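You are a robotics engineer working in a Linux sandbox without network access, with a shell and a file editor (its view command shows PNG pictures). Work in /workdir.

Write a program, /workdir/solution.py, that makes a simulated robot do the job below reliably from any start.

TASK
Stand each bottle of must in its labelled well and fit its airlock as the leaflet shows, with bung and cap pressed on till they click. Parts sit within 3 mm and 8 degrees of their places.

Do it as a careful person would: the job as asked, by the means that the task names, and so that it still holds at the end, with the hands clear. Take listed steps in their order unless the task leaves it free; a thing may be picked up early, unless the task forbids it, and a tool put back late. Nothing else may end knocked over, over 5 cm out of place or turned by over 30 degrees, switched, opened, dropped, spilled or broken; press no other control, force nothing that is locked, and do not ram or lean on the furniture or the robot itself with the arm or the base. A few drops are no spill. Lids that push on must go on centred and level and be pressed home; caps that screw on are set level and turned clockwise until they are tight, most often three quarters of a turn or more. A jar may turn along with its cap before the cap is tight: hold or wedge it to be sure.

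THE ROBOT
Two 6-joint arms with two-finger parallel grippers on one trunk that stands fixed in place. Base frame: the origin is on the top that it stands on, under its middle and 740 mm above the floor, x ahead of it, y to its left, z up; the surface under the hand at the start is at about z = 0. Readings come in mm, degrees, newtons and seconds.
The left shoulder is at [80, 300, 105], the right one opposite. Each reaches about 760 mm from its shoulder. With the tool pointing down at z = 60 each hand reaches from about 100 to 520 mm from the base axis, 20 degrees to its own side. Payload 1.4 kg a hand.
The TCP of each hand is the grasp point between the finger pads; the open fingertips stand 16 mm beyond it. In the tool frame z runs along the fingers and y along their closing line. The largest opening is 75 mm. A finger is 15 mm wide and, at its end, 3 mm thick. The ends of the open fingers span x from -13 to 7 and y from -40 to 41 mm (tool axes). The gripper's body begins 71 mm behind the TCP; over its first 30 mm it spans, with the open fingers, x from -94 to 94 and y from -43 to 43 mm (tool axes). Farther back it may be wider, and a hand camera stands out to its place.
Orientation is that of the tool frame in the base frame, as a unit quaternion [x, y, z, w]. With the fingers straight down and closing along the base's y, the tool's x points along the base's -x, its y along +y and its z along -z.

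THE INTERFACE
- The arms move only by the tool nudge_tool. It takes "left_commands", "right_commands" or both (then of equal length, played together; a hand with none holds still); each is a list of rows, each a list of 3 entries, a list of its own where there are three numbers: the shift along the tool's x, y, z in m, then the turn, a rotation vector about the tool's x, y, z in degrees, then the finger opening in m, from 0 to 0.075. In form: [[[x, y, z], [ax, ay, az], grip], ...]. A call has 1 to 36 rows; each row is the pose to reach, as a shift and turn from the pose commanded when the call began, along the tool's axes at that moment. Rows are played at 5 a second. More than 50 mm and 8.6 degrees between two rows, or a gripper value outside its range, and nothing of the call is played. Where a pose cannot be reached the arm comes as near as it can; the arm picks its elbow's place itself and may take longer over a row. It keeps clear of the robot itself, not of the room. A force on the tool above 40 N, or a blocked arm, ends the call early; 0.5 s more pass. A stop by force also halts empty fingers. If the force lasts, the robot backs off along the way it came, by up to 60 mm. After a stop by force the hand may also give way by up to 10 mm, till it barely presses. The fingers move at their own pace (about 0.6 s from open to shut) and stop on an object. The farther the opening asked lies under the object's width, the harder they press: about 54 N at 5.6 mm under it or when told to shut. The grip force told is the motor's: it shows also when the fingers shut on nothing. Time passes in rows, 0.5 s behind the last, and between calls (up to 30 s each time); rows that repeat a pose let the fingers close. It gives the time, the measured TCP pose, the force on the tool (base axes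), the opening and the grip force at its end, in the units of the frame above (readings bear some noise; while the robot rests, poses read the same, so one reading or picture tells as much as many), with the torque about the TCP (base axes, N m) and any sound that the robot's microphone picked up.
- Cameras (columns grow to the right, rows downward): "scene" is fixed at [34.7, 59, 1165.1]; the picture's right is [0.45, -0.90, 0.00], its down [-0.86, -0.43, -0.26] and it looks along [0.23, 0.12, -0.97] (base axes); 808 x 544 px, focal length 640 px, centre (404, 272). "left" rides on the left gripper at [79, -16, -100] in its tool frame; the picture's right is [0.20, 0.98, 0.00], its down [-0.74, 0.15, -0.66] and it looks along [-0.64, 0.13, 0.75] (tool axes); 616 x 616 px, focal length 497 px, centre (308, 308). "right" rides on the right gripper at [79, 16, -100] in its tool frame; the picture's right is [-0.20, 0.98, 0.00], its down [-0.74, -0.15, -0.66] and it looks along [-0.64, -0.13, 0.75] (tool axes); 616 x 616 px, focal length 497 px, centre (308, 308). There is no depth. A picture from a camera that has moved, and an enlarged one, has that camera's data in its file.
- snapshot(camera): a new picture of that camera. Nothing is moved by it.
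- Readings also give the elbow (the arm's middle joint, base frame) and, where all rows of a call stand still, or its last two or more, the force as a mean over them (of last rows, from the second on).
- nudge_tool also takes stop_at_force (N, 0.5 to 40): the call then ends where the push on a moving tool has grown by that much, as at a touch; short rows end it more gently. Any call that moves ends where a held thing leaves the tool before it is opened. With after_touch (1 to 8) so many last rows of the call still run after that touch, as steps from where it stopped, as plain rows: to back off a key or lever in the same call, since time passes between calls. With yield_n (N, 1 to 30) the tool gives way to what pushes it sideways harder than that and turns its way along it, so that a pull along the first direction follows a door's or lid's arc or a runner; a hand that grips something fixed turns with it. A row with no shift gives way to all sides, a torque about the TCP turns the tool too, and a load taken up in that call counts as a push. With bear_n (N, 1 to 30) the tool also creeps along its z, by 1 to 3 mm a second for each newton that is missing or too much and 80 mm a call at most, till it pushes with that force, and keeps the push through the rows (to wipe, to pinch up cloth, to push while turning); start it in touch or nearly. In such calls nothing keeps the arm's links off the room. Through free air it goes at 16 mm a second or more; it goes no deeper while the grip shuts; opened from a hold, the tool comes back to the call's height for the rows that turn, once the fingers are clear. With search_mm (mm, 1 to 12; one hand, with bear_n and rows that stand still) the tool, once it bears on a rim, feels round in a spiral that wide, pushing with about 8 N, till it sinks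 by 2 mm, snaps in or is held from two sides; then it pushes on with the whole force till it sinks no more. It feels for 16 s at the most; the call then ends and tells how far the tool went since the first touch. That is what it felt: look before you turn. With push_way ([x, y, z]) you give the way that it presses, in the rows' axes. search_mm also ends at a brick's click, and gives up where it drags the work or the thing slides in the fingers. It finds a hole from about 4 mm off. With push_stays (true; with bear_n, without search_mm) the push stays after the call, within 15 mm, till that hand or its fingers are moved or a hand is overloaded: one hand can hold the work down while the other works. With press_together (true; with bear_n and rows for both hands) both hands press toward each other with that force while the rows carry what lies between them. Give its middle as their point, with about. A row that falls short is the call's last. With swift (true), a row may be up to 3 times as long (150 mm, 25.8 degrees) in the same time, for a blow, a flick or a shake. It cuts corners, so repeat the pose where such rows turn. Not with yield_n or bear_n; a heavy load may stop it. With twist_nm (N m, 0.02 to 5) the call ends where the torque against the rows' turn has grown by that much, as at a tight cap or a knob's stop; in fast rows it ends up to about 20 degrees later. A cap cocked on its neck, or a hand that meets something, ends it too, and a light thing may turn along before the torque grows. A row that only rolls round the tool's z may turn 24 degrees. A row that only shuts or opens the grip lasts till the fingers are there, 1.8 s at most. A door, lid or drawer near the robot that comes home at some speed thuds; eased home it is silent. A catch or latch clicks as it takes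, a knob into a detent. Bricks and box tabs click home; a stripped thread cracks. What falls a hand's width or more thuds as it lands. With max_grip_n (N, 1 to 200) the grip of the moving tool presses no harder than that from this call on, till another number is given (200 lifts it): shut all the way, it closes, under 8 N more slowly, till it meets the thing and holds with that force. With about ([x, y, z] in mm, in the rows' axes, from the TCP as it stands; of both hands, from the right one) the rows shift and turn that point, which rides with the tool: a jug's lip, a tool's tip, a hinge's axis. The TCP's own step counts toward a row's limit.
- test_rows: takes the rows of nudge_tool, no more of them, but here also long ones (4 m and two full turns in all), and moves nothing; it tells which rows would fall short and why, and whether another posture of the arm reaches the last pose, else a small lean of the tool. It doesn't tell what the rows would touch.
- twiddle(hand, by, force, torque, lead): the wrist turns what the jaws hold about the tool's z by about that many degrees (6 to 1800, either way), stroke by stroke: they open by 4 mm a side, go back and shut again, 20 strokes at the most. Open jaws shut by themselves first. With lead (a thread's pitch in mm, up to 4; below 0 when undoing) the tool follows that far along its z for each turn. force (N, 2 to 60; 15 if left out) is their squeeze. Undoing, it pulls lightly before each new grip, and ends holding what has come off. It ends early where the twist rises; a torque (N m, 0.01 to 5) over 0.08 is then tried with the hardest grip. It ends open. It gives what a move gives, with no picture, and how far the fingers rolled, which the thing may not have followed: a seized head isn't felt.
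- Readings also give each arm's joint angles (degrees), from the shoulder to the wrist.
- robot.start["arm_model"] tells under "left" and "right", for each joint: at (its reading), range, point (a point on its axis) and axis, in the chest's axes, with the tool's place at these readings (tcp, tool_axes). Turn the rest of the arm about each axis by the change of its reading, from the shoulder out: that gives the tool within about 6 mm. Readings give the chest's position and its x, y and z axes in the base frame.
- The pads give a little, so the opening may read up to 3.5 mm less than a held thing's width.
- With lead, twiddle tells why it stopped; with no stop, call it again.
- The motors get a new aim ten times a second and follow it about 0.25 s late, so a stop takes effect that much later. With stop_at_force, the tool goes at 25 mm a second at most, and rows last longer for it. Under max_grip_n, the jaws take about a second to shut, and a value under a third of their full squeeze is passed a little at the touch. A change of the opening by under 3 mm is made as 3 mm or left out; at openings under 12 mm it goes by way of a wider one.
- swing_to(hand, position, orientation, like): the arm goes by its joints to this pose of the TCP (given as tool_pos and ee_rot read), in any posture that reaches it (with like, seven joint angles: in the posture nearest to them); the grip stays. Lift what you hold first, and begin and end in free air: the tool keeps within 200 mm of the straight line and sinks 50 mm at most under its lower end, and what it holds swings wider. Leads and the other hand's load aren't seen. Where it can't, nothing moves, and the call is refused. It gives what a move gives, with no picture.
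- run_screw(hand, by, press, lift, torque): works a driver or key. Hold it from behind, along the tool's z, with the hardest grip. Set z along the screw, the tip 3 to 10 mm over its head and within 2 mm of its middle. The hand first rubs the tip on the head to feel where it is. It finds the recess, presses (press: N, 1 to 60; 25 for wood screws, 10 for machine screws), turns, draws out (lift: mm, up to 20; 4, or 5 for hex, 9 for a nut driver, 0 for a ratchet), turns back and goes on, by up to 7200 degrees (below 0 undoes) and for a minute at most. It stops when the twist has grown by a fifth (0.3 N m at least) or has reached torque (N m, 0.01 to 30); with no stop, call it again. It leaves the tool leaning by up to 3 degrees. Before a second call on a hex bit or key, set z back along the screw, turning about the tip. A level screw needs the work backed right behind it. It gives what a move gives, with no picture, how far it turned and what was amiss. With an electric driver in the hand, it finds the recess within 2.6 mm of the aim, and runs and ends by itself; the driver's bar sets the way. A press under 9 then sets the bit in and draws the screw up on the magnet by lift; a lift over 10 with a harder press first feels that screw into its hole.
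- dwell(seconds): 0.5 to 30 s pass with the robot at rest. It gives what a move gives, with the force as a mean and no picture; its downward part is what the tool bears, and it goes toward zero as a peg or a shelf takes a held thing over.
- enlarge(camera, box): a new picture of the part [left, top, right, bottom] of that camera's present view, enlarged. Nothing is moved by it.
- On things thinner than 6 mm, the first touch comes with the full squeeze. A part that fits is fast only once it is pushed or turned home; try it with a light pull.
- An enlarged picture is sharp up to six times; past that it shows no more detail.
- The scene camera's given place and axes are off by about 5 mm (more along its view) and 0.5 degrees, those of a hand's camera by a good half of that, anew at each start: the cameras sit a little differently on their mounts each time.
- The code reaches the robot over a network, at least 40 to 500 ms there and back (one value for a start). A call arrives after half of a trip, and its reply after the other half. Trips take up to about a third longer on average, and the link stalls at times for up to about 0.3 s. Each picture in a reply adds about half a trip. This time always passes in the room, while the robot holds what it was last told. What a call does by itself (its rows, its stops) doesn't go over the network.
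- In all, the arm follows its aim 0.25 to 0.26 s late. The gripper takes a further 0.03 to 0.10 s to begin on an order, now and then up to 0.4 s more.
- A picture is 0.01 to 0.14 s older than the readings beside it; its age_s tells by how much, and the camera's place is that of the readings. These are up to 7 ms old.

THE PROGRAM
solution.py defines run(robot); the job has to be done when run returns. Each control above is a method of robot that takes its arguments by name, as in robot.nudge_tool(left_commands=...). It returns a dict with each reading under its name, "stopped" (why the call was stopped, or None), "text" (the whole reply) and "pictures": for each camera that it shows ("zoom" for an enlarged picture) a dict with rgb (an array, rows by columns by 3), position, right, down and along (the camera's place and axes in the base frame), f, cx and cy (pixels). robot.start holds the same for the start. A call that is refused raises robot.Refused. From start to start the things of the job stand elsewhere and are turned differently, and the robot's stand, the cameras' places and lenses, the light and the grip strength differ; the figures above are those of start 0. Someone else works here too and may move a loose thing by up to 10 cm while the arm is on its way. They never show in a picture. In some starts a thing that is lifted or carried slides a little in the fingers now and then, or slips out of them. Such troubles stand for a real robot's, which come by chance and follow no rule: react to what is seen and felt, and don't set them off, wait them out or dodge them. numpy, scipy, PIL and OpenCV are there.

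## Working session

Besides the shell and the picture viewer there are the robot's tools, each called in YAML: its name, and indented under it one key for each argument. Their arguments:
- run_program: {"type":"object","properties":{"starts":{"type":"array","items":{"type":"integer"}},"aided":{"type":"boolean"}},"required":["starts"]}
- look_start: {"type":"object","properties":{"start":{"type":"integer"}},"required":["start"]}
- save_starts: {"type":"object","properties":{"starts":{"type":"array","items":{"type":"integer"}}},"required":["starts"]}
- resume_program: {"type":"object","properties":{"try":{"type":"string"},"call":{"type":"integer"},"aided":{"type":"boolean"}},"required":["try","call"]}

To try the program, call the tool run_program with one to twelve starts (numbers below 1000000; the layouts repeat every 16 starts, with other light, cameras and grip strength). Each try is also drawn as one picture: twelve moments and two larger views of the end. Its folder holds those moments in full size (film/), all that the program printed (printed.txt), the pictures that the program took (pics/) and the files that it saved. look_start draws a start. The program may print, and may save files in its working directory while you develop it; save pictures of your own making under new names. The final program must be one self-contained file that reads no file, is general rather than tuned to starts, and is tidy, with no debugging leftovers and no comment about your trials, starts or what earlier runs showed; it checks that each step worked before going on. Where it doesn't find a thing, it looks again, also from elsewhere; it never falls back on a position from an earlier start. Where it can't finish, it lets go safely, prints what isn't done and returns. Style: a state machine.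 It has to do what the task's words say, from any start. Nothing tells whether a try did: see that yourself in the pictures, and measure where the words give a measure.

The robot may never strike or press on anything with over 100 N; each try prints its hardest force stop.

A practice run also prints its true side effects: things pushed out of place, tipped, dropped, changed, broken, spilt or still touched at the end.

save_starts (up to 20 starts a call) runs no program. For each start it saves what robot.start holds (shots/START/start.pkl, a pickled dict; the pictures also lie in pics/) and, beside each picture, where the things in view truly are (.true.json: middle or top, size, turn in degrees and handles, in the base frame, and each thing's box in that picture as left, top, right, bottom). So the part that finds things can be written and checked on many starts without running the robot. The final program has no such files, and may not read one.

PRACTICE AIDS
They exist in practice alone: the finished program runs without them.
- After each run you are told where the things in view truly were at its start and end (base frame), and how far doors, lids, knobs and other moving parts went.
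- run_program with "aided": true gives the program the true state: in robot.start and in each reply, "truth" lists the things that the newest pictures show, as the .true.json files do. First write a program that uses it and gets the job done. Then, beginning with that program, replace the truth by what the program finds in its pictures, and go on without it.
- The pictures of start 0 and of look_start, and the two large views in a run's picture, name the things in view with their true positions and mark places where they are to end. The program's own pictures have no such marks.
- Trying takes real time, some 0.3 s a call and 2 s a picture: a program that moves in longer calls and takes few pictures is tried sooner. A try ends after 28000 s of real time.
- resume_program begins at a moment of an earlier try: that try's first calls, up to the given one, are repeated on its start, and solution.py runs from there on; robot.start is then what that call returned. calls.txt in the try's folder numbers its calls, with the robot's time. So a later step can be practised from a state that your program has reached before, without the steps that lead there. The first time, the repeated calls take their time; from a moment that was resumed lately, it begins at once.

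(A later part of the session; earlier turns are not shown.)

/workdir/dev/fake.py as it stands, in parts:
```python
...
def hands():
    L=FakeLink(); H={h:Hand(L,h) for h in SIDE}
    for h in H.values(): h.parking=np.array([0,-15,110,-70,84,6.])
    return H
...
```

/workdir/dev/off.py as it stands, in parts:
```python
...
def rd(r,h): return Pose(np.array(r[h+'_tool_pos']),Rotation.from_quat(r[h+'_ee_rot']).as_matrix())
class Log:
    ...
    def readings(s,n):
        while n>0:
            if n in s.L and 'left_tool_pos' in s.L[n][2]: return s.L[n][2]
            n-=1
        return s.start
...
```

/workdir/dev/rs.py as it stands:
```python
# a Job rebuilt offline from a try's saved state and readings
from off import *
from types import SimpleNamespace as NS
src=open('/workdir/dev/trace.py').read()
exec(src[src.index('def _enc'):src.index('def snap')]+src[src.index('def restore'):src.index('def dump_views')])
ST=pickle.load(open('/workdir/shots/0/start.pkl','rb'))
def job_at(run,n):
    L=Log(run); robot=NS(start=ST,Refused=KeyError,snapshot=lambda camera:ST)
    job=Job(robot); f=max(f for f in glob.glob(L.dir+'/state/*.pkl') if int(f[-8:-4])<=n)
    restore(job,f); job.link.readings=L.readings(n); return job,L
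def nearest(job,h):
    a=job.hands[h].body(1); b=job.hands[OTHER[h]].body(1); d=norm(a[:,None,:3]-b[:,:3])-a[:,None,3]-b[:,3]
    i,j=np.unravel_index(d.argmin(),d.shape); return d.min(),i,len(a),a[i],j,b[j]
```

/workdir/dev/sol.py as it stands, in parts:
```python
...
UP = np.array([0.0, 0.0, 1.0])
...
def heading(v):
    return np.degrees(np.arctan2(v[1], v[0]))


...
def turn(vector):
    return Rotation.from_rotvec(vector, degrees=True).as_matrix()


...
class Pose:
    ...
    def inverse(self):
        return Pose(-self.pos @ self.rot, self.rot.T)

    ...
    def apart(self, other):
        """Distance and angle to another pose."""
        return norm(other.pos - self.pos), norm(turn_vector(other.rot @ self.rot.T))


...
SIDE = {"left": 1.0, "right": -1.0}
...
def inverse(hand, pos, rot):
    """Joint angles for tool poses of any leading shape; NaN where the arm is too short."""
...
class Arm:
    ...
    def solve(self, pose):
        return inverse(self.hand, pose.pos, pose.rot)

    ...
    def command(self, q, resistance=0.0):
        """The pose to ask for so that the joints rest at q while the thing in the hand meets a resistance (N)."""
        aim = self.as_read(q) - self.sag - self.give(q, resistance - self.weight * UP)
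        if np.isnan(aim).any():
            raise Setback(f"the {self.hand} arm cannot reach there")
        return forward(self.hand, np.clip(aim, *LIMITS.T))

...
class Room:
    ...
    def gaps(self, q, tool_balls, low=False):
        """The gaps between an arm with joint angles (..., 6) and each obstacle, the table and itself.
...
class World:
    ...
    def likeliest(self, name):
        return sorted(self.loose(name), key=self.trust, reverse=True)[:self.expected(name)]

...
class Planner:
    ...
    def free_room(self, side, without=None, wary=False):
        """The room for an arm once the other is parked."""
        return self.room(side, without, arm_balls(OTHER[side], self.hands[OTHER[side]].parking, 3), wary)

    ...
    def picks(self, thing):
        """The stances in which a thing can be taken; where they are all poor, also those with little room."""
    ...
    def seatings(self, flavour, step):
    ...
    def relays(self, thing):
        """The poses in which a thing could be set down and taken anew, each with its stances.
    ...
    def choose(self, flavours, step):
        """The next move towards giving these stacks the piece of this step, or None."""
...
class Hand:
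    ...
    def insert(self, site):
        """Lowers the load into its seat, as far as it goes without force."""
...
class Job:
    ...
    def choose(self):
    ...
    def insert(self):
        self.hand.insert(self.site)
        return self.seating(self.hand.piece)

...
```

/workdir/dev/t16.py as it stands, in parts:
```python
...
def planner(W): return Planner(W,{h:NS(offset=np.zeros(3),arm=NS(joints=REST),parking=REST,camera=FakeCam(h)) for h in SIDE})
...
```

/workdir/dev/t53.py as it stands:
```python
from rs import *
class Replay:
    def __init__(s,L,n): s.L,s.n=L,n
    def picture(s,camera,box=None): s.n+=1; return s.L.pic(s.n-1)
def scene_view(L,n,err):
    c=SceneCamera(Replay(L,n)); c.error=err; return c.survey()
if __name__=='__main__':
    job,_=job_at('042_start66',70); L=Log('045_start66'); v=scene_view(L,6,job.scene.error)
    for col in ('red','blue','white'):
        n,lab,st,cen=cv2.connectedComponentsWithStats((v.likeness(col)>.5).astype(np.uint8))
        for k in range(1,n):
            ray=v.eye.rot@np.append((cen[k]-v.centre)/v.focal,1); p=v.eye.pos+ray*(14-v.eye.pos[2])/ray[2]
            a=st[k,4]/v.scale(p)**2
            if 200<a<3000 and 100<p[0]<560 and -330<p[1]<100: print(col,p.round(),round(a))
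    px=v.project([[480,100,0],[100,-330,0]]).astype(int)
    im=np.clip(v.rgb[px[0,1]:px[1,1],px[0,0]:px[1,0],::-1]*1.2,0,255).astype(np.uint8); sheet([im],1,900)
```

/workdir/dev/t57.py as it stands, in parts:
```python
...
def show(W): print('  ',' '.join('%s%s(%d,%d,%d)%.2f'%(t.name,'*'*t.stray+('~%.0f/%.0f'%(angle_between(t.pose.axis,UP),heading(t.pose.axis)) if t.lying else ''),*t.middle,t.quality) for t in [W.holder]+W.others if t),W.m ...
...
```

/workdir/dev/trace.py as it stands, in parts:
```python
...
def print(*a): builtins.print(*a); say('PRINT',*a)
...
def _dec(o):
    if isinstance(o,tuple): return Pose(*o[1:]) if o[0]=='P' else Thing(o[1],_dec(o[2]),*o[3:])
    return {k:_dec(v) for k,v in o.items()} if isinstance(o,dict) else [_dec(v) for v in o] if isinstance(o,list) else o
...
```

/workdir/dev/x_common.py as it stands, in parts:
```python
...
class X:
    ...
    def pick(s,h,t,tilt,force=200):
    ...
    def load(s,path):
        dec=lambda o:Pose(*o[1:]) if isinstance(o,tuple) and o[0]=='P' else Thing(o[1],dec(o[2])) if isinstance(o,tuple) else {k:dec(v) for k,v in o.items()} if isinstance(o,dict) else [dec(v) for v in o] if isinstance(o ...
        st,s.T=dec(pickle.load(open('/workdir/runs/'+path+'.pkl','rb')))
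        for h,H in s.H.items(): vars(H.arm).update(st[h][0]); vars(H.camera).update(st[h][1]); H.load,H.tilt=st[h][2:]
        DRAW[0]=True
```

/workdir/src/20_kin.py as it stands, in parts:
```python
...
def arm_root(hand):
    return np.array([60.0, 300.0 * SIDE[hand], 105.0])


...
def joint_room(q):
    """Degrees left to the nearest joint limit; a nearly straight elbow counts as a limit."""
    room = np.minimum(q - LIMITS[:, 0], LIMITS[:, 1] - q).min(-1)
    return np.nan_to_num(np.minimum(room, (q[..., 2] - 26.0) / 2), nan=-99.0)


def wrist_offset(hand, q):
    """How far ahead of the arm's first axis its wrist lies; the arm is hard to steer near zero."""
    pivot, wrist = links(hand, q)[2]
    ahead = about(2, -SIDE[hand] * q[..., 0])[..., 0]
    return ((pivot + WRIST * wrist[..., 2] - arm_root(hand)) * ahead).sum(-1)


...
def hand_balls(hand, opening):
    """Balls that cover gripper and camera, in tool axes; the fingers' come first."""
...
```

```bash
cd /workdir; cat > dev/t60.py <<'EOF'
from rs import *
job,L=job_at('048_start78',340)
for n in (336,340,341,342,346):
    r=L.readings(n); print(n,r['right_tool_pos'],r['right_joint angles'],r['right_elbow'],'| L',r['left_tool_pos'],r['left_elbow'])
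c,k,r=L.L[341]; print(np.array([x[0] for x in k['right_commands']])*1000,np.array([x[1] for x in k['right_commands']]))
print(r['text'][-600:])
arm=job.hands['right'].arm; job.link.readings=L.readings(340)
q=arm.joints; arm.lever=np.array([0,0,12.]); print(q,wrist_offset('right',q),arm_root('right'))
for F in (8,15,21,30,42):
    p=arm.command(q,F*UP); qq=arm.solve(p); print(F,p.pos,qq,wrist_offset('right',qq),joint_room(qq))
room=job.planner.free_room('right','quince'); print(room.gaps(q,hand_balls('right',31),True).round())
print({k:(round(s.cost,1),s.tool.pos.round(),heading(s.tool.axis).round()) for k,s in job.planner.seatings('quince',1).items()})
EOF
export OMP_NUM_THREADS=1; python3 dev/t60.py | sed 's/np.int64//g; s/np.float64//g; s/array//g' | cut -c1-1200; sed -n 1,58p src/20_kin.py
```

```text
336 [297.6, -297.3, 186.9] [0.9, -45.5, 0.0, 131.5, 41.0, 91.3, 3.9] [-107.9, -302.9, 289.9] | L [382.2, 278.8, 605.5] [2.1, 301.1, 357.0]
340 [297.6, -297.2, 186.9] [0.9, -45.3, 0.0, 131.4, 41.1, 91.3, 3.9] [-107.9, -303.2, 291.1] | L [382.3, 278.8, 605.5] [2.1, 301.1, 357.0]
341 [294.2, -296.9, 182.8] [1.1, -45.6, 0.0, 131.8, 41.9, 91.4, 3.8] [-107.8, -303.2, 289.9] | L [382.3, 278.8, 605.5] [2.1, 301.1, 357.0]
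342 [297.9, -297.3, 190.6] [0.8, -45.7, 0.0, 131.2, 40.9, 91.2, 3.9] [-109.0, -302.0, 289.1] | L [382.3, 278.8, 605.5] [2.1, 301.1, 357.0]
346 [271.0, -297.6, 216.8] [0.7, -49.3, 0.0, 125.3, 50.2, 91.1, 3.8] [-120.1, -302.0, 277.0] | L [382.3, 278.8, 605.4] [2.1, 301.1, 357.0]
[[ 0.    0.    0.  ]
 [15.69 -1.04  1.29]
 [31.24 -2.08  1.58]
 [46.58 -3.12  0.88]
 [61.65 -4.16 -0.77]
 [76.4  -5.19 -3.36]
 [76.4  -5.19 -3.36]
 [76.4  -5.19 -3.36]
 [76.4  -5.19 -3.36]
 [76.4  -5.19 -3.36]
 [76.4  -5.19 -3.36]
 [61.65 -4.16 -0.77]
 [46.58 -3.12  0.88]
 [31.24 -2.08  1.58]
 [15.69 -1.04  1.29]
 [ 0.    0.    0.  ]
 [ 0.    0.    0.  ]] [[ 0.    0.    0.  ]
 [ 0.24  3.63 -0.06]
 [ 0.49  7.27 -0.12]
 [ 0.73 10.9  -0.19]
 [ 0.97 14.53 -0.25]
 [ 1.21 18.17 -0.31]
 [ 1.21 18.17 -0.31]
 [ 1.21 18.17 -0.31]
 [ 1.21 18.17 -0.31]
 [ 1.21 18.17 -0.31]
 [ 1.21 18.17 -0.31]
 [ 0.97 14.53 -0.25]
 [ 0.73 10.9  -0.19]
 [ 0.49  7.27 -0.12]
 [ 0.24  3.63 -0.06]
 [ 0.   -0.    0.  ]
 [ 0.    0.    0.  ]]
94.2, -296.9, 182.8]
right_ee_rot: [0.027, 0.899, 0.007, 0.437]
right_contact_force: [-0.9, -0.1, 15.4]
right_moment: [-0.07, -0.21, 0.03]
right_opening: 30.9
right_grasp_force: 58.5
right_joint angles: [1.1, -45.6, 0.0, 131.8, 41.9, 91.4, 3.8]
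right_elbow: [-107.8, -303.2, 289.9]
right hand out of reach, approached as far as the arm can: row 6 (row 6: the arm would meet the robot's body; short by 12.0 mm and 3.0 degrees)
right joints allow a turn about the tool's z of: [120.0, 0.0]
chest position: [0.2, -0.1, 104.9]
chest axes: [[1.0, 0.0, 0.0002], [0.0, 1.0, -0.0002], [-0.0002, 0.0002, 1.0]]
[  0.47 -40.53 131.32  41.57  90.08   0.89] 149.0004145357544 [  60. -300.  105.]
8 [ 269.85 -298.67  147.67] [  0.38 -43.56 133.52  48.42  91.12   4.14] 132.24707332804826 39.581011408825844
15 [ 240.65 -298.92  119.63] [  0.38 -42.4  135.54  54.71  91.13   4.12] 129.33089422464516 33.293368153756575
21 [ 213.07 -299.14  100.32] [  0.38 -41.41 137.27  60.1   91.14   4.1 ] 125.41772516122873 27.90395964941149
30 [ 168.78 -299.5    80.05] [  0.38 -39.92 139.86  68.18  91.16   4.08] 117.51554256158887 19.819846892893878
42 [ 107.86 -299.99   69.74] [  0.38 -37.93 143.32  78.96  91.18   4.04] 104.22273256631547 9.041029884203681
[236. 316. 262. 216. 471. 379. 321. 189. 168. 358. 238. 227. 220. 159. 145. 136.  64.  56.  51. 199. 272. 118. 210. 442. 115.  39.]
{('left', (84)): ((21.5), ([ 301., -293.,  163.]), (-22.0)), ('left', (77)): ((17.6), ([ 302., -292.,  164.]), (-30.0)), ('left', (70)): ((10.9), ([ 308., -288.,  166.]), (-68.0)), ('left', (91)): ((27.5), ([ 301., -293.,  161.]), (-22.0)), ('left', (63)): ((10.8), ([ 309., -288.,  167.]), (-75.0)), ('right', (84)): ((22.5), ([ 300., -295.,  163.]), (-15.0)), ('right', (77)): ((16.0), ([ 301., -295.,  164.]), (-15.0)), ('right', (49)): ((2.0), ([ 303., -298.,  169.]), (0.0)), ('right', (28)): ((0.1), ([ 306., -298.,  172.]), (0.0)), ('right', (21)): ((1.2), ([ 308., -298.,  173.]), (0.0)), ('right', (56)): ((4.2), ([ 302., -297.,  168.]), (-7.0)), ('right', (14)): ((5.2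), ([ 309., -298.,  173.]), (0.0)), ('right', (42)): ((0.7), ([ 304., -298.,  170.]), (0.0)), ('right', (35)): ((0.1), ([ 305., -298.,  171.]), (0.0)), ('right', (70)): ((11.4), ([ 301., -295.,  166.]), (-15.0)), ('right', (63)): ((7.5), ([ 302., -295.,  167.]), (-15.0))}
# ---------------------------------------------------------------------------------------------
# The robot's kinematics and shape
# ---------------------------------------------------------------------------------------------

SIDE = {"left": 1.0, "right": -1.0}
OTHER = {"left": "right", "right": "left"}
LIMITS = np.array([[-148, 173], [-88, 118], [2, 175], [-88, 88], [2, 178], [-118, 118]], float)
SHOULDER_OUT, UPPER_ARM, WRIST = 20.0, 264.0, 74.1
FOREARM = np.array([-60.0, 0.0, 245.0])
HAND = np.array([44.0, 0.0, 166.2])
FINGERTIP = np.array([7.0, 0.0, 16.0])
WIDE_OPEN = 75.0
TAUGHT = np.array([0.0, 25.0, 75.0, 80.0, 90.0, 0.0])


def arm_root(hand):
    return np.array([60.0, 300.0 * SIDE[hand], 105.0])


def links(hand, q):
    """Origins and axes of upper arm, forearm, wrist and tool, for joint angles of shape (..., 6)."""
    q, side = np.asarray(q, float), SIDE[hand]
    trunk = about(2, -side * q[..., 0])
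    upper = trunk @ about(1, q[..., 1])
    fore = upper @ about(1, q[..., 2])
    wrist = fore @ about(1, q[..., 3])
    tool = wrist @ about(0, -side * (q[..., 4] - 90.0)) @ about(2, -side * q[..., 5])
    shoulder = arm_root(hand) + SHOULDER_OUT * trunk[..., 0]
    elbow = shoulder + UPPER_ARM * upper[..., 2]
    pivot = elbow + fore @ FOREARM
    tcp = pivot + WRIST * wrist[..., 2] + tool @ HAND
    return (shoulder, upper), (elbow, fore), (pivot, wrist), (tcp, tool)


def forward(hand, q):
    return Pose(*links(hand, q)[3])


def drift(hand, zero):
    """How far joints that lie zero beyond their readings would put the tool off in the posture in which
    its place was taught. The readings make up for this much."""
    return forward(hand, TAUGHT + zero).pos - forward(hand, TAUGHT).pos


def correction(hand, q, zero, bend=0.0):
    """What takes the tool from where it is read to where it is, at the readings q."""
    return forward(hand, q + zero + bend).shifted(-drift(hand, zero)) @ forward(hand, q).inverse()


def inverse(hand, pos, rot):
    """Joint angles for tool poses of any leading shape; NaN where the arm is too short."""
    side = SIDE[hand]
    reach = pos - rot @ HAND - arm_root(hand)
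    yaw = np.degrees(np.arctan2(reach[..., 1], reach[..., 0]))
    flat = about(2, -yaw) @ rot
    pitch = np.degrees(np.arctan2(flat[..., 0, 2], flat[..., 2, 2])) % 360.0
    rest = about(1, -pitch) @ flat
    out = norm(reach[..., :2]) - SHOULDER_OUT - WRIST * np.sin(np.radians(pitch))
```

```bash
cd /workdir; cat > dev/t61.py <<'EOF'
from t57 import *
import sys
run,n,name,fl,step=sys.argv[1],int(sys.argv[2]),sys.argv[3],sys.argv[4],int(sys.argv[5])
job,L=job_at(run,n); W=job.world; P=job.planner; show(W)
f=lambda d:' '.join('%s%d:%.0f'%(k[0][0],k[1],s.cost) for k,s in sorted(d.items()))
t=W.likeliest(name)[0]; picks=P.picks(t); print('picks',f(picks))
se=P.seatings(fl,step); print('seat',f(se))
R=P.relays(t)
for pose,ways in R[:20]: print(pose.pos,pose.axis,f(ways))
t0=time.time(); m=P.choose([fl],step); print(m and (m.pick.hand,m.pick.tilt,m.cost,m.flavour,m.goal.pos,m.goal.axis),time.time()-t0)
EOF
export OMP_NUM_THREADS=1; python3 dev/t61.py 048_start76 493 bung plum 1 | cut -c1-330
```

```text
   holder(296,-23,19)0.97 rack(444,-320,4)0.93 bung*~180/136(456,-17,14)0.86 cup(154,-146,32)0.94 cup(404,-126,32)0.89 cup(372,-495,32)0.85 bell(507,-89,16)0.95 bell(210,-75,16)0.95 bell(88,-134,16)0.95 cap(302,-253,12)0.95 cap(278,-342,12)0.95 cap(374,-253,12)0.94 []
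picks l147:4
seat l14:5 l21:1 l28:0 l35:0 l42:1 l49:2 l56:4 l63:7 l70:10 l77:14 l84:20 l91:28 r21:22 r28:0 r35:0 r42:1 r49:2 r56:4 r63:7 r70:11 r77:16 r84:21 r91:27
[150.    24.81   0.  ] [0. 0. 1.] l-14:22 l-7:2 l0:0 l7:0 l14:0 l21:0 l28:0 l35:0 l42:1 l49:2 r-14:31 r-7:5 r0:1 r7:0 r14:0 r21:0 r28:0 r35:0 r42:6
[136.    24.81  16.1 ] [1. 0. 0.] l91:16 r91:16
[140.1   14.91  16.1 ] [0.71 0.71 0.  ] l-56:15 l98:17 r98:10 r112:16 r119:16
[150.    10.81  16.1 ] [0. 1. 0.] l-56:6 l-49:8 l-42:13 r84:27 r91:7 r98:6 r105:6 r112:6 r119:7 r126:15
[159.9   14.91  16.1 ] [-0.71  0.71  0.  ] l-56:13 r77:20 r84:14 r91:13 r98:8 r105:7 r112:7 r119:16
[164.    24.81  16.1 ] [-1.  0.  0.] l98:16 r98:11
[159.9   34.71  16.1 ] [-0.71 -0.71  0.  ] l105:10 l112:7 l119:8 l126:15
[150.    38.81  16.1 ] [-0. -1.  0.] l77:29 l84:8 l91:6 l98:6 l105:6 l112:6 l119:6 l126:6 l133:7 l140:11 r-56:16
[140.1   34.71  16.1 ] [ 0.71 -0.71  0.  ] l91:12 l98:6 l105:6 l112:6 l119:8 l126:13 r91:17 r98:31
[130.   -55.19   0.  ] [0. 0. 1.] l-14:9 l-7:2 l0:2 l7:0 l14:0 l21:0 l28:0 l35:0 l42:0 l49:1 r-14:12 r-7:1 r0:0 r7:0 r14:0 r21:0 r28:0 r35:2 r42:7
[116.   -55.19  16.1 ] [1. 0. 0.] l84:9 l91:8 r84:9
[120.1  -65.09  16.1 ] [0.71 0.71 0.  ] l77:18 l84:14 r77:18 r84:9 r91:6 r98:6 r105:6 r112:7 r119:9
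[130.   -69.19  16.1 ] [0. 1. 0.] l-56:7 l-49:6 l-42:6 r77:12 r84:8 r91:6 r98:6 r105:6 r112:6 r119:14
[139.9  -65.09  16.1 ] [-0.71  0.71  0.  ] r105:17 r112:8 r119:8 r126:8 r133:14
[144.   -55.19  16.1 ] [-1.  0.  0.] l105:20 r105:22
[139.9  -45.29  16.1 ] [-0.71 -0.71  0.  ] l91:10 l98:8 l105:7 l112:7 l119:13
[130.   -41.19  16.1 ] [-0. -1.  0.] l91:10 l98:6 l105:6 l112:6 l119:7 l126:7 l133:6 l140:8
[120.1  -45.29  16.1 ] [ 0.71 -0.71  0.  ] r-56:8 r-49:14 r98:35
[450.    24.81   0.  ] [0. 0. 1.] l-35:3 l-28:3 l-21:3 l-14:5 l-7:9 l14:0 l21:0 l28:0 l35:0 l42:0 l49:1 r-21:9 r-14:28 r21:1 r28:6 r35:4 r42:3 r49:3
[436.    24.81  16.1 ] [1. 0. 0.] l105:16
None 4.477631568908691
```

```bash
cd /workdir; for s in 75 83; do echo == $s; n=$(grep -n 'DROPPED cap' runs/048_start$s/dev.txt | head -1 | cut -d: -f1); tail -n +$n runs/048_start$s/dev.txt | grep -E 'DROPPED|PRINT|MOVE|FOUND|map .*cap~' | cut -c1-200 | head -14; done; echo == 82;  n=$(grep -n 'DROPPED cup' runs/048_start82/dev.txt | head -1 | cut -d: -f1); tail -n +$n runs/048_start82/dev.txt | grep -E 'DROPPED|PRINT|MOVE|FOUND|map .*~' | cut -c1-170 | head -36
```

```text
== 75
[1069] DROPPED cap [ 387. -248.  240.]
[1069] PRINT Setback in carry: practice drop of the cap
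[1082]   MOVE cap [ 565. -303.   12.] right tilt 35 cost 0.0+0.1 -> grape [317.  -2. 192.]
[1084]   FOUND cap [-2.4  4.1 -0.9] lean [ 0.1 -0.3] blur 3.3
[1084] PRINT Setback in fetch: the cap lies otherwise than it seemed
[1097]   MOVE cap [ 284. -365.   12.] right tilt 35 cost 0.4+0.1 -> grape [317.  -2. 192.]
[1099]   FOUND cap [-0.1  0.2  0.8] lean [-0.3  0.8] blur 3.1
[1152]   MOVE cap [ 311. -266.   12.] right tilt 35 cost 0.4+0.1 -> quince [308. -98. 192.]
[1154]   FOUND cap [1.  0.7 0.6] lean [-0.7  0.3] blur 3.1
[1204]   MOVE None
[1219]   MOVE None
[1234]   MOVE None
[1249]   MOVE None
[1254] PRINT Not done: the plum must lacks: cap
== 83
[940] DROPPED cap [ 466. -248.  321.]
[940] PRINT Setback in carry: practice drop of the cap
[948]   MOVE cap [ 336. -229.   12.] right tilt 35 cost 0.1+0.1 -> grape [ 211. -115.  192.]
[950]   FOUND cap [1.2 2.9 0.3] lean [-0.8 -0.1] blur 3.2
[993]   MOVE cap [ 311. -356.   12.] right tilt 42 cost 0.4+1.1 -> quince [ 116. -122.  192.]
[995]   FOUND cap [2.3 1.6 0.8] lean [-0.8  0.5] blur 3.3
[1038]   MOVE cap [ 553. -273.   12.] right tilt 35 cost 7.7+0.1 -> plum [ 307. -108.  192.]
[1040]   FOUND cap [-4.4  6.7 10.7] lean [43.6 -8.3] blur 3.5
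[1040] PRINT Setback in fetch: the cap lies otherwise than it seemed
[1048]   map + cap~(548,-266)0.74 -  missing []
[1048]   MOVE None
[1058]   MOVE None
[1070]   MOVE None
[1081]   MOVE None
== 82
[523] DROPPED cup [258. -53. 243.]
[523] PRINT Setback in carry: practice drop of the cup
[531]   map + cup~(380,-60)0.85 - cup(130,-184) missing []
[531]   MOVE cup [ 507. -100.   32.] left tilt 42 cost 2.5+0.7 -> plum [275. 232. 144.]
[533]   FOUND cup [-3.3  0.3  9.1] lean [-0.1  0.8] blur 3.2
[556] PRINT Setback in fetch: the left hand does not get where it is sent
[565]   MOVE cup [ 507. -100.   32.] left tilt 49 cost 7.6+2.0 -> plum [275. 232. 144.]
[567]   FOUND cup [-3.6  0.1  9.5] lean [-0.1  1.1] blur 3.2
[581] PRINT Setback in fetch: the left hand does not get where it is sent
[590]   MOVE cup [ 507. -100.   32.] left tilt 42 cost 15.1+0.7 -> plum [275. 232. 144.]
[592]   FOUND cup [-2.9  0.3  9.2] lean [0.2 1.1] blur 3.2
[615] PRINT Setback in fetch: the left hand does not get where it is sent
[624]   map + rack(504,-122)0.88 cup~(345,-119)0.84 cup~(424,-94)0.77 - rack(512,-128) cup(507,-99) cup(380,-60) missing []
[624]   MOVE cup [425. -95.  17.] left tilt 77 cost 13.0+9.6 -> plum [275. 232. 144.]
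[627]   FOUND cup [-2.7 -1.6  3.7] lean [25.  50.6] blur 3.1
[672] PRINT Setback in insert: the bung below is not to be seen where it should be
[682] PRINT Setback in carry: the bung below is not to be seen where it should be
[715]   MOVE cup [ 346. -120.   17.] left tilt 126 cost 3.3+0.2 -> None [150.  67.  17.]
[718]   FOUND cup [-1.6 -2.3  1.1] lean [ 50.8 -26.5] blur 3.0
[752]   map + cup~(146,33)1.00 - cup(345,-119) missing []
[752]   MOVE cup [147.  34.  17.] left tilt 84 cost 1.3+8.9 -> grape [284. 137. 144.]
[754]   FOUND cup [0.3 4.  2. ] lean [  0.3 -57.2] blur 2.0
[825]   MOVE bell [ 201. -214.   17.] left tilt 35 cost 0.0+0.6 -> plum [275. 232. 178.]
[827]   FOUND bell [-3.2 -2.5  2.9] lean [0.2 1.2] blur 3.0
[851] DROPPED bell [281. 128. 311.]
[851] PRINT Setback in carry: practice drop of the bell
[859]   map + bell~(402,-116)0.83 bell~(366,109)0.77 - bell(201,-214) missing []
[859]   MOVE bell [390. 196.  17.] left tilt 35 cost 2.0+0.6 -> plum [275. 232. 178.]
[861]   FOUND bell [-1.4 -2.8 -1. ] lean [0.2 0.9] blur 3.1
[911]   MOVE bell [ 402. -117.   10.] right tilt 91 cost 14.4+6.0 -> quince [293.  41. 178.]
[915]   FOUND bell [-2.1  1.6  2.8] lean [ 56. -12.] blur 3.1
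[969]   MOVE bell [367. 110.  10.] right tilt 133 cost 32.7+7.0 -> None [ 253. -185.   10.]
[972]   FOUND bell [-2.2 28.5  1. ] lean [-31.3  47.9] blur 3.0
[977] PRINT Setback in fetch: the bell is not to be seen where it should be
[979] PRINT Setback in back_off: the right arm cannot reach along that line
[981] PRINT Setback in back_off: the right arm cannot reach along that line
```

```bash
cd /workdir; awk -F'[][]' '$2>=531 && $2<=557' runs/048_start82/dev.txt | cut -c1-170 | head -40; cat > dev/t60.py <<'EOF'
from rs import *
job,L=job_at('048_start82',540)
for n in range(532,560):
    c,k,r=L.L[n]
    if 'left_tool_pos' in r: print(n,r['left_tool_pos'],r['left_joint angles'],r['left_contact_force'],r['left_opening'])
EOF
python3 dev/t60.py
```

```text
[531]   map + cup~(380,-60)0.85 - cup(130,-184) missing []
[531]   MOVE cup [ 507. -100.   32.] left tilt 42 cost 2.5+0.7 -> plum [275. 232. 144.]
[531] STATE fetch t=957
[533]     fit CUP s0.85 v1.00 at [503.8 -99.6  41.1] lean [-0.1  0.8] moved 9.6 0.8
[533]   FOUND cup [-3.3  0.3  9.1] lean [-0.1  0.8] blur 3.2
[537]     trim [-2.7  2.  -8.1]
[538]     fit CUP s0.95 v1.00 at [ 502.3 -101.7   41.5] lean [-0.1  0.7] moved 2.7 0.1
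[542]     trim [-2.   2.2 -5.3]
[543]     fit CUP s0.96 v1.00 at [ 502.4 -101.7   41.6] lean [0.  0.7] moved 0.1 0.1
[546]     trim [0.1 0.2 0.3]
[547]     fit CUP s0.96 v1.00 at [ 502.  -101.9   41.1] lean [0.1 0.7] moved 0.6 0.1
[551]     trim [-1.2  0.1 -4.7]
[552]     fit CUP s0.93 v1.00 at [ 502.3 -101.7   41.2] lean [0.1 0.6] moved 0.4 0.1
[556]     trim [-3.3  4.  -8.7]
[556] PRINT Setback in fetch: the left hand does not get where it is sent
[556] STATE back_off t=1002
532 [470.2, -49.7, 101.7] [36.8, 33.7, 0.0, 73.4, 33.0, 74.3, -14.6] [-1.9, 1.8, -0.7] 52.1
534 [483.3, -75.0, 75.4] [38.2, 40.6, 0.0, 68.0, 30.9, 75.1, -13.3] [-1.0, 1.4, -0.7] 52.1
535 [485.6, -77.0, 76.6] [38.4, 40.6, 0.0, 68.2, 29.9, 75.9, -13.3] [2.5, -2.1, 0.3] 52.1
536 [486.3, -76.0, 76.1] [38.5, 40.6, 0.0, 68.3, 29.9, 76.5, -13.3] [1.2, -0.3, 0.8] 52.1
537 [484.2, -73.6, 71.0] [38.5, 40.5, 0.0, 69.1, 29.9, 76.7, -13.3] [2.2, -2.9, 0.9] 52.1
539 [482.5, -76.2, 77.0] [38.2, 40.7, 0.0, 67.7, 31.2, 74.5, -13.3] [0.7, 0.0, 0.6] 52.1
540 [481.6, -75.0, 71.6] [38.2, 40.6, 0.0, 68.8, 30.4, 74.7, -13.3] [0.9, -1.0, -0.1] 52.1
541 [482.8, -75.0, 71.3] [38.2, 40.4, 0.0, 69.5, 29.4, 75.0, -13.3] [3.2, -3.0, -0.4] 52.1
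542 [483.4, -75.4, 74.3] [38.2, 40.0, 0.0, 69.7, 29.0, 75.0, -13.3] [3.9, -2.0, -0.5] 52.1
544 [484.3, -75.1, 78.4] [38.0, 40.3, 0.0, 68.3, 30.5, 74.6, -13.3] [-3.1, 2.5, -1.7] 52.1
545 [484.3, -77.4, 79.8] [38.0, 40.3, 0.0, 68.3, 29.9, 74.0, -13.3] [0.3, -0.7, -0.3] 52.1
546 [485.6, -77.2, 80.0] [38.1, 40.3, 0.0, 68.3, 29.7, 74.5, -13.3] [2.1, -1.1, 0.8] 52.1
548 [490.2, -95.8, 52.6] [39.3, 46.4, 0.0, 63.4, 29.7, 75.1, -12.7] [-1.5, 1.0, 0.0] 52.1
549 [493.0, -95.1, 51.5] [39.5, 46.3, 0.0, 63.8, 28.8, 76.4, -12.7] [3.4, -1.8, 1.0] 52.1
550 [494.6, -95.9, 53.1] [39.5, 46.1, 0.0, 64.2, 28.1, 76.8, -12.7] [2.6, -2.3, -0.1] 52.1
551 [494.5, -95.1, 52.4] [39.6, 46.0, 0.0, 64.3, 28.1, 77.1, -12.7] [3.0, -2.3, -0.2] 52.1
553 [492.3, -92.2, 52.2] [39.0, 46.7, 0.0, 62.7, 30.6, 75.5, -12.6] [0.7, -0.1, 0.6] 52.1
554 [494.8, -94.7, 55.3] [39.1, 46.5, 0.0, 62.9, 29.5, 75.5, -12.5] [2.6, -2.2, 0.8] 52.1
555 [494.4, -94.1, 51.0] [39.1, 46.5, 0.0, 63.8, 28.6, 75.7, -12.5] [0.3, 0.3, -0.9] 52.1
556 [492.8, -91.1, 48.7] [39.1, 46.1, 0.0, 64.8, 28.6, 76.0, -12.5] [2.8, -1.9, -0.1] 52.1
557 [492.6, -91.2, 48.5] [39.1, 46.1, 0.0, 64.8, 28.6, 76.0, -12.5] [1.7, -1.8, -0.6] 52.1
558 [492.5, -91.2, 48.4] [39.1, 46.1, 0.0, 64.8, 28.6, 76.0, -12.5] [2.4, -2.0, 0.5] 52.1
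559 [473.7, -66.0, 68.5] [38.1, 39.0, 0.0, 71.5, 30.9, 75.2, -13.3] [0.5, -1.0, -0.9] 52.1
```

```bash
cd /workdir; cat dev/t50.py; python3 - <<'EOF'
import sys; sys.path.insert(0,'dev')
from rs import *
for f in sorted(glob.glob('runs/048_start82/state/*.pkl')):
    job,L=None,None
    H,W,side,err=_dec(pickle.load(open(f,'rb'))) if '_dec' in globals() else __import__('rs')._dec(pickle.load(open(f,'rb')))
    a=H['left'][1]; print(f[-8:-4],side,'fr',a['friction'],'sag',a['sag'])
EOF
```

```text
from off import *
import sys
L=Log(sys.argv[1]); h=sys.argv[2]
for n in map(int,sys.argv[3:]):
    c,k,r=L.L[n]
    if c!='nudge_tool': continue
    print(n,c,{a:b for a,b in k.items() if 'commands' not in a},r['stopped'],r[h+'_tool_pos'],r[h+'_contact_force'],r[h+'_opening'],r.get('heard'))
    p0=rd(L.readings(n-1),h)
    for row in k.get(h+'_commands',[]):
        p=p0@Pose(np.array(row[0])*1000,turn(row[1]))
        print('   ',p.pos.round(),p.axis.round(2))
0075 right fr [0.28 0.74 0.74 0.9  0.72 0.47] sag [ 0.06 -0.44 -0.18  0.13 -0.26  0.3 ]
0086 left fr [0.26 0.7  0.78 0.84 0.68 0.44] sag [ 0.5   0.08 -0.46  0.37 -0.35 -0.03]
0150 left fr [0.27 0.81 0.82 1.11 0.7  0.61] sag [ 0.32  0.03  0.05  0.63  0.01 -0.13]
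0215 left fr [0.34 0.74 0.99 1.05 0.68 0.67] sag [ 0.35 -0.22  0.    0.42  0.25 -0.38]
0280 left fr [0.54 0.84 1.13 1.08 0.61 0.58] sag [ 0.09 -0.23 -0.01  0.86 -0.08 -0.17]
0324 right fr [0.55 0.82 1.13 1.04 0.61 0.63] sag [ 0.5   0.03  0.09  0.4  -0.37 -0.5 ]
0354 left fr [0.55 0.96 0.99 0.96 0.62 0.74] sag [ 0.5  -0.11  0.37 -0.01  0.02 -0.5 ]
0398 left fr [0.8  0.66 0.99 1.04 0.64 0.91] sag [ 0.5   0.18 -0.02  0.58  0.35  0.03]
0445 left fr [0.9  0.68 1.02 1.03 0.74 0.85] sag [0.5  0.09 0.28 0.49 0.5  0.2 ]
0485 right fr [0.9  0.68 1.03 1.03 0.73 0.88] sag [ 0.5  -0.03  0.09  0.48  0.02 -0.25]
0526 left fr [0.83 1.26 1.21 0.96 0.88 0.79] sag [ 0.5  -0.67  0.55  0.52 -0.16 -0.43]
0560 left fr [0.69 1.79 1.36 1.12 0.71 0.74] sag [ 0.5  -0.48  0.34  0.74 -0.47 -0.18]
0585 left fr [0.69 1.73 1.37 1.15 0.77 0.63] sag [ 0.5  -1.    0.53  0.69  0.03 -0.41]
0619 left fr [0.62 1.82 1.45 1.19 0.69 0.54] sag [ 0.5  -0.57  0.48  0.48 -0.29 -0.35]
0710 left fr [0.7  1.2  1.65 1.19 0.74 0.73] sag [ 0.5  -0.24  0.11  1.    0.11  0.3 ]
0747 left fr [0.86 1.02 1.52 0.95 0.86 0.73] sag [ 0.5  -0.72  0.28  1.   -0.06  0.28]
0820 left fr [1.38 0.51 1.25 1.92 0.5  0.62] sag [ 0.5  -0.76 -0.22  1.    0.19  0.34]
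0854 left fr [1.27 1.   1.5  1.23 0.65 0.66] sag [ 0.05  0.14  0.52  0.32 -0.2  -0.12]
0906 left fr [0.78 0.92 0.98 1.08 0.57 0.58] sag [ 0.5  -0.3  -0.33  1.    0.45 -0.5 ]
0964 right fr [0.77 0.91 0.96 1.07 0.55 0.57] sag [ 0.27 -0.07 -0.04  0.82 -0.01 -0.03]
```

```bash
cd /workdir; cat > dev/t62.py <<'EOF'
from off import *
import sys
def misses(run,h):
    start,LL=pickle.load(open(glob.glob('/workdir/runs/%s*'%run)[0]+'/log.pkl','rb')); aim=rd(start,h); out=[]; seg=0
    for n,c,k,r in LL:
        if c=='swing_to' and k['hand']==h: aim=Pose(np.array(k['position']),Rotation.from_quat(k['orientation']).as_matrix()); seg+=1
        if c=='nudge_tool' and h+'_commands' in k:
            rows=k[h+'_commands']; P=[aim@Pose(np.array(x[0])*1000,turn(x[1])) for x in rows]; q0=inverse(h,aim.pos,aim.rot); aim=P[-1]
            if len(rows)>4 and not r['stopped'] and P[-1].apart(P[-2])[0]>0.01 and P[-2].apart(P[-3])[0]<0.01:
                p=rd(r,h); out.append((n,seg,inverse(h,p.pos,p.rot)-inverse(h,aim.pos,aim.rot),inverse(h,aim.pos,aim.rot),inverse(h,P[-2].pos,P[-2].rot)-inverse(h,aim.pos,aim.rot),p,aim,r[h+'_opening']))
    return start,out
if __name__=='__main__':
  for run in sys.argv[1:]:
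    for h in SIDE:
        start,o=misses(run,h)
        for seg in sorted({x[1] for x in o}):
            m=np.array([x[2] for x in o if x[1]==seg])
            if len(m)>10: print(run,h[0],seg,len(m),'med',np.nanmedian(m,0),'sd',np.nanstd(m,0),np.delete(start[h+'_joint angles'],2) if not seg else '')
EOF
python3 dev/t62.py 048_start82 048_start75 048_start81 048_start83 042_start66 042_start65 042_start71
```

```text
048_start82 l 0 405 med [ 0.59 -0.24  0.68  0.62  0.21 -0.2 ] sd [0.31 0.61 0.8  1.42 0.31 0.58] [ 0.5 24.9 73.8 81.4 89.4  0.8]
048_start82 r 4 20 med [-0.04  0.13  0.2   0.08 -0.   -0.09] sd [0.11 0.28 0.19 0.21 0.15 0.15] 
048_start82 r 5 18 med [-0.04  0.04  0.23  0.06 -0.01 -0.11] sd [0.06 0.17 0.23 0.14 0.11 0.13] 
048_start82 r 6 37 med [ 0.12  0.05  0.04  0.33  0.13 -0.03] sd [0.11 0.55 0.74 0.55 0.23 0.11] 
048_start75 l 0 225 med [-0.13  0.09  0.16  0.21 -0.07 -0.02] sd [0.18 0.55 0.5  1.12 0.19 0.27] [ 0.6 24.6 76.5 79.2 89.3  0.9]
048_start75 r 0 301 med [-0.08  0.09  0.32  0.02 -0.1  -0.09] sd [0.26 0.42 0.31 0.77 0.28 0.28] [ 0.6 25.4 73.6 81.6 89.3  0.9]
048_start81 l 0 367 med [-0.14  0.02  0.45 -0.01 -0.09 -0.04] sd [0.18 0.55 0.42 1.13 0.21 0.22] [ 0.4 24.4 75.4 80.  89.5  0.8]
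048_start81 r 0 212 med [0.01 0.1  0.02 0.19 0.02 0.04] sd [0.2  0.29 0.28 0.33 0.29 0.24] [ 0.5 25.  73.8 81.6 89.2  0.8]
048_start83 l 0 183 med [ 0.08  0.13  0.16  0.09  0.02 -0.09] sd [0.12 0.51 0.46 0.81 0.21 0.17] [ 0.6 24.8 76.3 79.  89.4  0.8]
048_start83 r 0 285 med [-0.05 -0.07  0.25  0.08  0.01 -0.09] sd [0.22 0.36 0.35 0.72 0.26 0.24] [ 0.5 25.1 73.6 81.7 89.3  0.8]
042_start66 l 0 223 med [-0.03  0.72 -0.22  0.54 -0.22  0.11] sd [0.29 0.56 0.49 1.05 0.35 0.25] [ 0.6 24.9 73.7 81.4 89.4  0.9]
042_start66 l 1 50 med [ 0.11 -0.09  0.35 -0.18 -0.02 -0.11] sd [0.26 0.34 0.29 0.31 0.35 0.26] 
042_start66 r 3 52 med [-0.02  0.02  0.31  0.1  -0.    0.03] sd [0.13 0.27 0.31 0.24 0.18 0.15] 
042_start66 r 5 38 med [-0.07 -0.22  0.27 -0.03 -0.15 -0.04] sd [0.2  0.32 0.41 0.37 0.25 0.24] 
042_start65 l 0 206 med [ 0.08  0.11  0.41  0.2   0.03 -0.02] sd [0.15 0.59 0.53 1.25 0.2  0.15] [ 0.4 24.5 75.4 80.  89.5  0.8]
042_start65 r 0 203 med [ 0.03 -0.01  0.29  0.05  0.04  0.03] sd [0.17 0.4  0.35 0.25 0.22 0.19] [ 0.5 25.  73.8 81.6 89.2  0.8]
042_start71 l 0 91 med [-0.05  0.44  0.61  0.41  0.07 -0.02] sd [0.23 0.65 0.49 1.37 0.25 0.26] [ 0.6 24.9 74.5 80.8 89.4  0.8]
042_start71 l 1 294 med [ 0.   -0.13  0.51  0.04 -0.   -0.01] sd [0.17 0.63 0.44 0.83 0.19 0.19] 
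042_start71 r 0 69 med [ 0.21 -0.3   0.43 -0.16  0.1   0.07] sd [0.39 0.37 0.62 0.4  0.3  0.32] [ 0.6 25.4 72.9 82.9 89.5  0.7]
```

```bash
cd /workdir; cat > dev/t63.py <<'EOF'
from t62 import *
for run,h in (('048_start82','left'),('042_start66','left'),('048_start81','left'),('042_start71','right')):
    start,o=misses(run,h); o=[x for x in o if x[1]==0]; print(run,h,start[h+'_tool_pos'])
    k=max(len(o)//10,6)
    for i in range(0,len(o),k):
        c=o[i:i+k]; print('  ',c[0][0],np.nanmedian([x[2] for x in c],0),'q',np.nanmedian([x[3] for x in c],0).round())
EOF
python3 dev/t63.py; grep -n 'text:' runs/048_start82/dev.txt | grep -v -E "heard|\['(right|left) joints" | cut -c1-200 | head
```

```text
048_start82 left [398.2, 294.2, 126.5]
   5 [ 0.44  0.74  0.52  2.76 -0.16 -0.36] q [ 47.  -9. 109.  43.  90.   4.]
   140 [ 0.54  0.48  0.69  3.03  0.19 -0.47] q [ 17. -33. 118.  48.  89.   4.]
   223 [ 0.57  0.72  0.93  2.98  0.24 -0.28] q [ 34. -23. 113.  47.  87.  -0.]
   335 [ 0.53 -0.01  0.18  0.54  0.48 -0.28] q [ -1. -15. 121.  40.  81. -12.]
   424 [ 0.65 -0.3   1.11 -0.15  0.11  0.08] q [ 38.  30.  82.  40.  74. -13.]
   548 [ 0.57 -0.5   1.66 -0.38  0.17 -0.21] q [ 39.  46.  64.  30.  76. -12.]
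   610 [ 0.58 -0.57  1.51 -0.49  0.31 -0.13] q [ 36.  41.  75.  49.  69. 102.]
   674 [ 0.85 -0.54  0.73  1.12 -0.01  0.28] q [ 60. -15. 139.  30. 108.  24.]
   761 [ 0.8  -0.58 -0.16  1.6   0.22  0.37] q [ 68. -46. 151.  -2. 150.  13.]
   829 [ 0.56 -0.34  0.51  0.88  0.34 -0.43] q [ 16.  10. 100.  52.  88.   2.]
   898 [ 0.47 -0.32  0.05  0.93  0.29 -0.49] q [ 15. -30. 109.  65.  87.   2.]
042_start66 left [398.1, 294.5, 126.8]
   5 [ 0.17  0.67 -0.26  0.25 -0.36  0.15] q [ 18. -19. 104.  52.  87.   4.]
   100 [ 0.26  1.22  0.66  2.45 -0.33  0.28] q [ 17. -32. 118.  51.  91.   4.]
   147 [ 0.05  1.56  0.78  2.74 -0.59  0.31] q [ 48.  -7. 106.  43.  91.   4.]
   188 [-0.21  1.47  0.3   2.71 -0.18 -0.07] q [ 35. -22. 111.  46.  88.  -1.]
   226 [ 0.14  0.7  -0.22  0.19  0.06  0.01] q [ 16. -25. 115.  60.  89.   4.]
   265 [ 0.01  0.74 -0.18  0.34 -0.13 -0.04] q [ 34. -15. 108.  59.  87.  -0.]
   426 [-0.18 -0.08 -0.41  0.54 -0.08 -0.12] q [ 37.  25.  89.  35.  69. -16.]
   472 [-0.2   0.39 -0.56  0.71 -0.35  0.01] q [61.  9. 89. 46. 89.  3.]
   522 [-0.02  0.66 -0.38  0.53 -0.    0.26] q [ 16. -28. 100.  72.  89.   2.]
   560 [-0.2   0.52 -0.32  0.54 -0.43  0.14] q [49. 10. 89. 54. 91.  4.]
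   603 [-0.03  0.37 -0.15  0.38  0.26 -0.06] q [  5.  12. 113.  47.  53. -74.]
048_start81 left [397.1, 295.3, 122.4]
   5 [-0.16  0.68  0.83  2.33 -0.21 -0.07] q [ 29. -23. 111.  51.  95.   2.]
   127 [-0.13  1.08  1.27  2.23 -0.05  0.04] q [ 43. -12. 111.  47.  90.  -6.]
   182 [-0.08  1.18  1.21  2.84 -0.01 -0.08] q [ 54.  -5. 107.  33.  92.  -2.]
   260 [-0.11  0.06  0.25 -0.03 -0.09 -0.1 ] q [27. -8. 95. 67. 92.  1.]
   346 [-0.01 -0.07  0.35 -0.03 -0.03 -0.05] q [53. 10. 95. 62. 91. -2.]
   423 [-0.14 -0.05  0.39  0.01 -0.1  -0.03] q [ 41.  -2. 104.  54.  91.  -2.]
   529 [-0.16 -0.21  0.43 -0.15 -0.09 -0.03] q [ 39. -16. 102.  50.  89.  -2.]
   724 [-0.15 -0.03  0.46 -0.15 -0.08 -0.03] q [53.  5. 88. 60. 91. -2.]
   833 [-0.22 -0.15  0.33 -0.   -0.09 -0.04] q [ 28. -15. 104.  41.  87.   1.]
   1176 [-0.43 -0.02  0.44 -0.32 -0.18  0.05] q [ 28. -16. 109. -69.  87.   1.]
   1544 [-0.22  0.09  0.59 -0.39  0.02  0.11] q [ 12. -15. 110. -70.  87.   0.]
042_start71 right [394.9, -294.4, 127.9]
   8 [-0.37 -0.04 -0.24  0.03 -0.14 -0.07] q [ 18. -22.  88.  33.  84.   6.]
   70 [-0.09 -0.06 -0.22  0.29 -0.02 -0.18] q [23.  4. 62. 67. 79. 18.]
   195 [-0.38 -0.81  0.55  0.01  0.    0.42] q [  2.  -6.  61.  12.  82. -17.]
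   598 [-0.16 -0.62  1.14 -0.4   0.05  0.02] q [  8.  40.  78.  27.  50. -40.]
   605 [ 0.07 -0.64  1.15 -0.68  0.12  0.03] q [ 33.  40.  61.  35.  68. -21.]
   616 [ 0.31 -0.36  0.89 -0.31  0.05  0.06] q [55. 37. 51. 40. 87. -5.]
   624 [ 0.29 -0.3   0.66 -0.43  0.07  0.11] q [55. 32. 59. 35. 87. -5.]
   710 [ 0.47 -0.37  0.16 -0.16 -0.02  0.5 ] q [ 55.   7. 113.  62.  88. -38.]
   719 [ 0.2  -0.29  0.49 -0.09 -0.01  0.28] q [ 56.  12. 115.  56.  89. -36.]
   730 [ 0.39 -0.27  0.4   0.06  0.37 -0.  ] q [ 64.  16. 114. -40.  86.  -1.]
   737 [ 0.35 -0.23  0.3  -0.22  0.17  0.05] q [ 64.  17. 115. -41.  86.  -2.]
   745 [ 0.37 -0.19  0.32 -0.15  0.38  0.14] q [ 63.  18. 117. -47.  86.  -2.]
5:[9]    text: stopped in row 28 (right hand): the arm was blocked; the commanded pose is now the measured one ['stopped in row 28 (right hand): the arm was blocked; the commanded pose is now the meas
8:[13]    text: stopped in row 12 (right hand): the arm was blocked; the commanded pose is now the measured one ['stopped in row 12 (right hand): the arm was blocked; the commanded pose is now the mea
12:[27]    text: stopped in row 14 (right hand): the arm was blocked; the commanded pose is now the measured one ['stopped in row 14 (right hand): the arm was blocked; the commanded pose is now the me
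83:[149]    text: stopped in row 3 (right hand): the arm was blocked; the commanded pose is now the measured one ['stopped in row 3 (right hand): the arm was blocked; the commanded pose is now the mea
262:[330]    text: stopped in row 32 (right hand): the arm was blocked; the commanded pose is now the measured one ['stopped in row 32 (right hand): the arm was blocked; the commanded pose is now the 
425:[491]    text: stopped in row 32 (right hand): the arm was blocked; the commanded pose is now the measured one ['stopped in row 32 (right hand): the arm was blocked; the commanded pose is now the 
```

```bash
cd /workdir; cat > dev/t60.py <<'EOF'
from off import *
import sys
for run in sorted(glob.glob('/workdir/runs/04[128]_*')):
    if not glob.glob(run+'/log.pkl'): continue
    start,LL=pickle.load(open(run+'/log.pkl','rb')); aim={h:rd(start,h) for h in SIDE}; cnt=0
    for n,c,k,r in LL:
        if c=='swing_to': aim[k['hand']]=Pose(np.array(k['position']),Rotation.from_quat(k['orientation']).as_matrix())
        for h in SIDE:
          if c=='nudge_tool' and h+'_commands' in k:
            P=[aim[h]@Pose(np.array(x[0])*1000,turn(x[1])) for x in k[h+'_commands']]; aim[h]=P[-1]
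            if r['stopped'] and 'blocked' in r['stopped']:
                row=int(r['stopped'].split()[3]); p=rd(r,h); cnt+=1
                if cnt<3: print(run[-11:],n,h[0],row,len(P),'q',inverse(h,p.pos,p.rot).round(),'miss',(inverse(h,p.pos,p.rot)-inverse(h,P[row-1].pos,P[row-1].rot)).round(1),p.pos.round(),r[h+'_contact_force'])
    if cnt: print('   total',cnt)
EOF
python3 dev/t60.py
```

```text
042_start66 8 r 25 25 q [  0. -15.  60. -10.  84.   6.] miss [ 0.3 -0.3 -0.   0.3  0.2 -0. ] [ 312. -278.  747.] [-0.5, 0.1, -2.0]
042_start66 24 r 25 25 q [ -0. -15.  61. -10.  85.   5.] miss [-0.2 -0.   0.1 -0.1  0.6 -0.7] [ 318. -282.  743.] [-0.3, -0.3, 0.6]
   total 5
048_start82 9 r 28 28 q [  1. -46. 110. -40.  84.   6.] miss [ 0.5 -0.6  0.1  0.   0.3 -0.1] [ 225. -277.  649.] [-0.1, 0.5, -0.7]
048_start82 13 r 12 12 q [ -1. -60. 135. -41.  84.   7.] miss [-0.1 -0.2 -0.  -0.7 -0.2  0.4] [ 245. -278.  531.] [0.2, 0.1, -0.6]
   total 6
```

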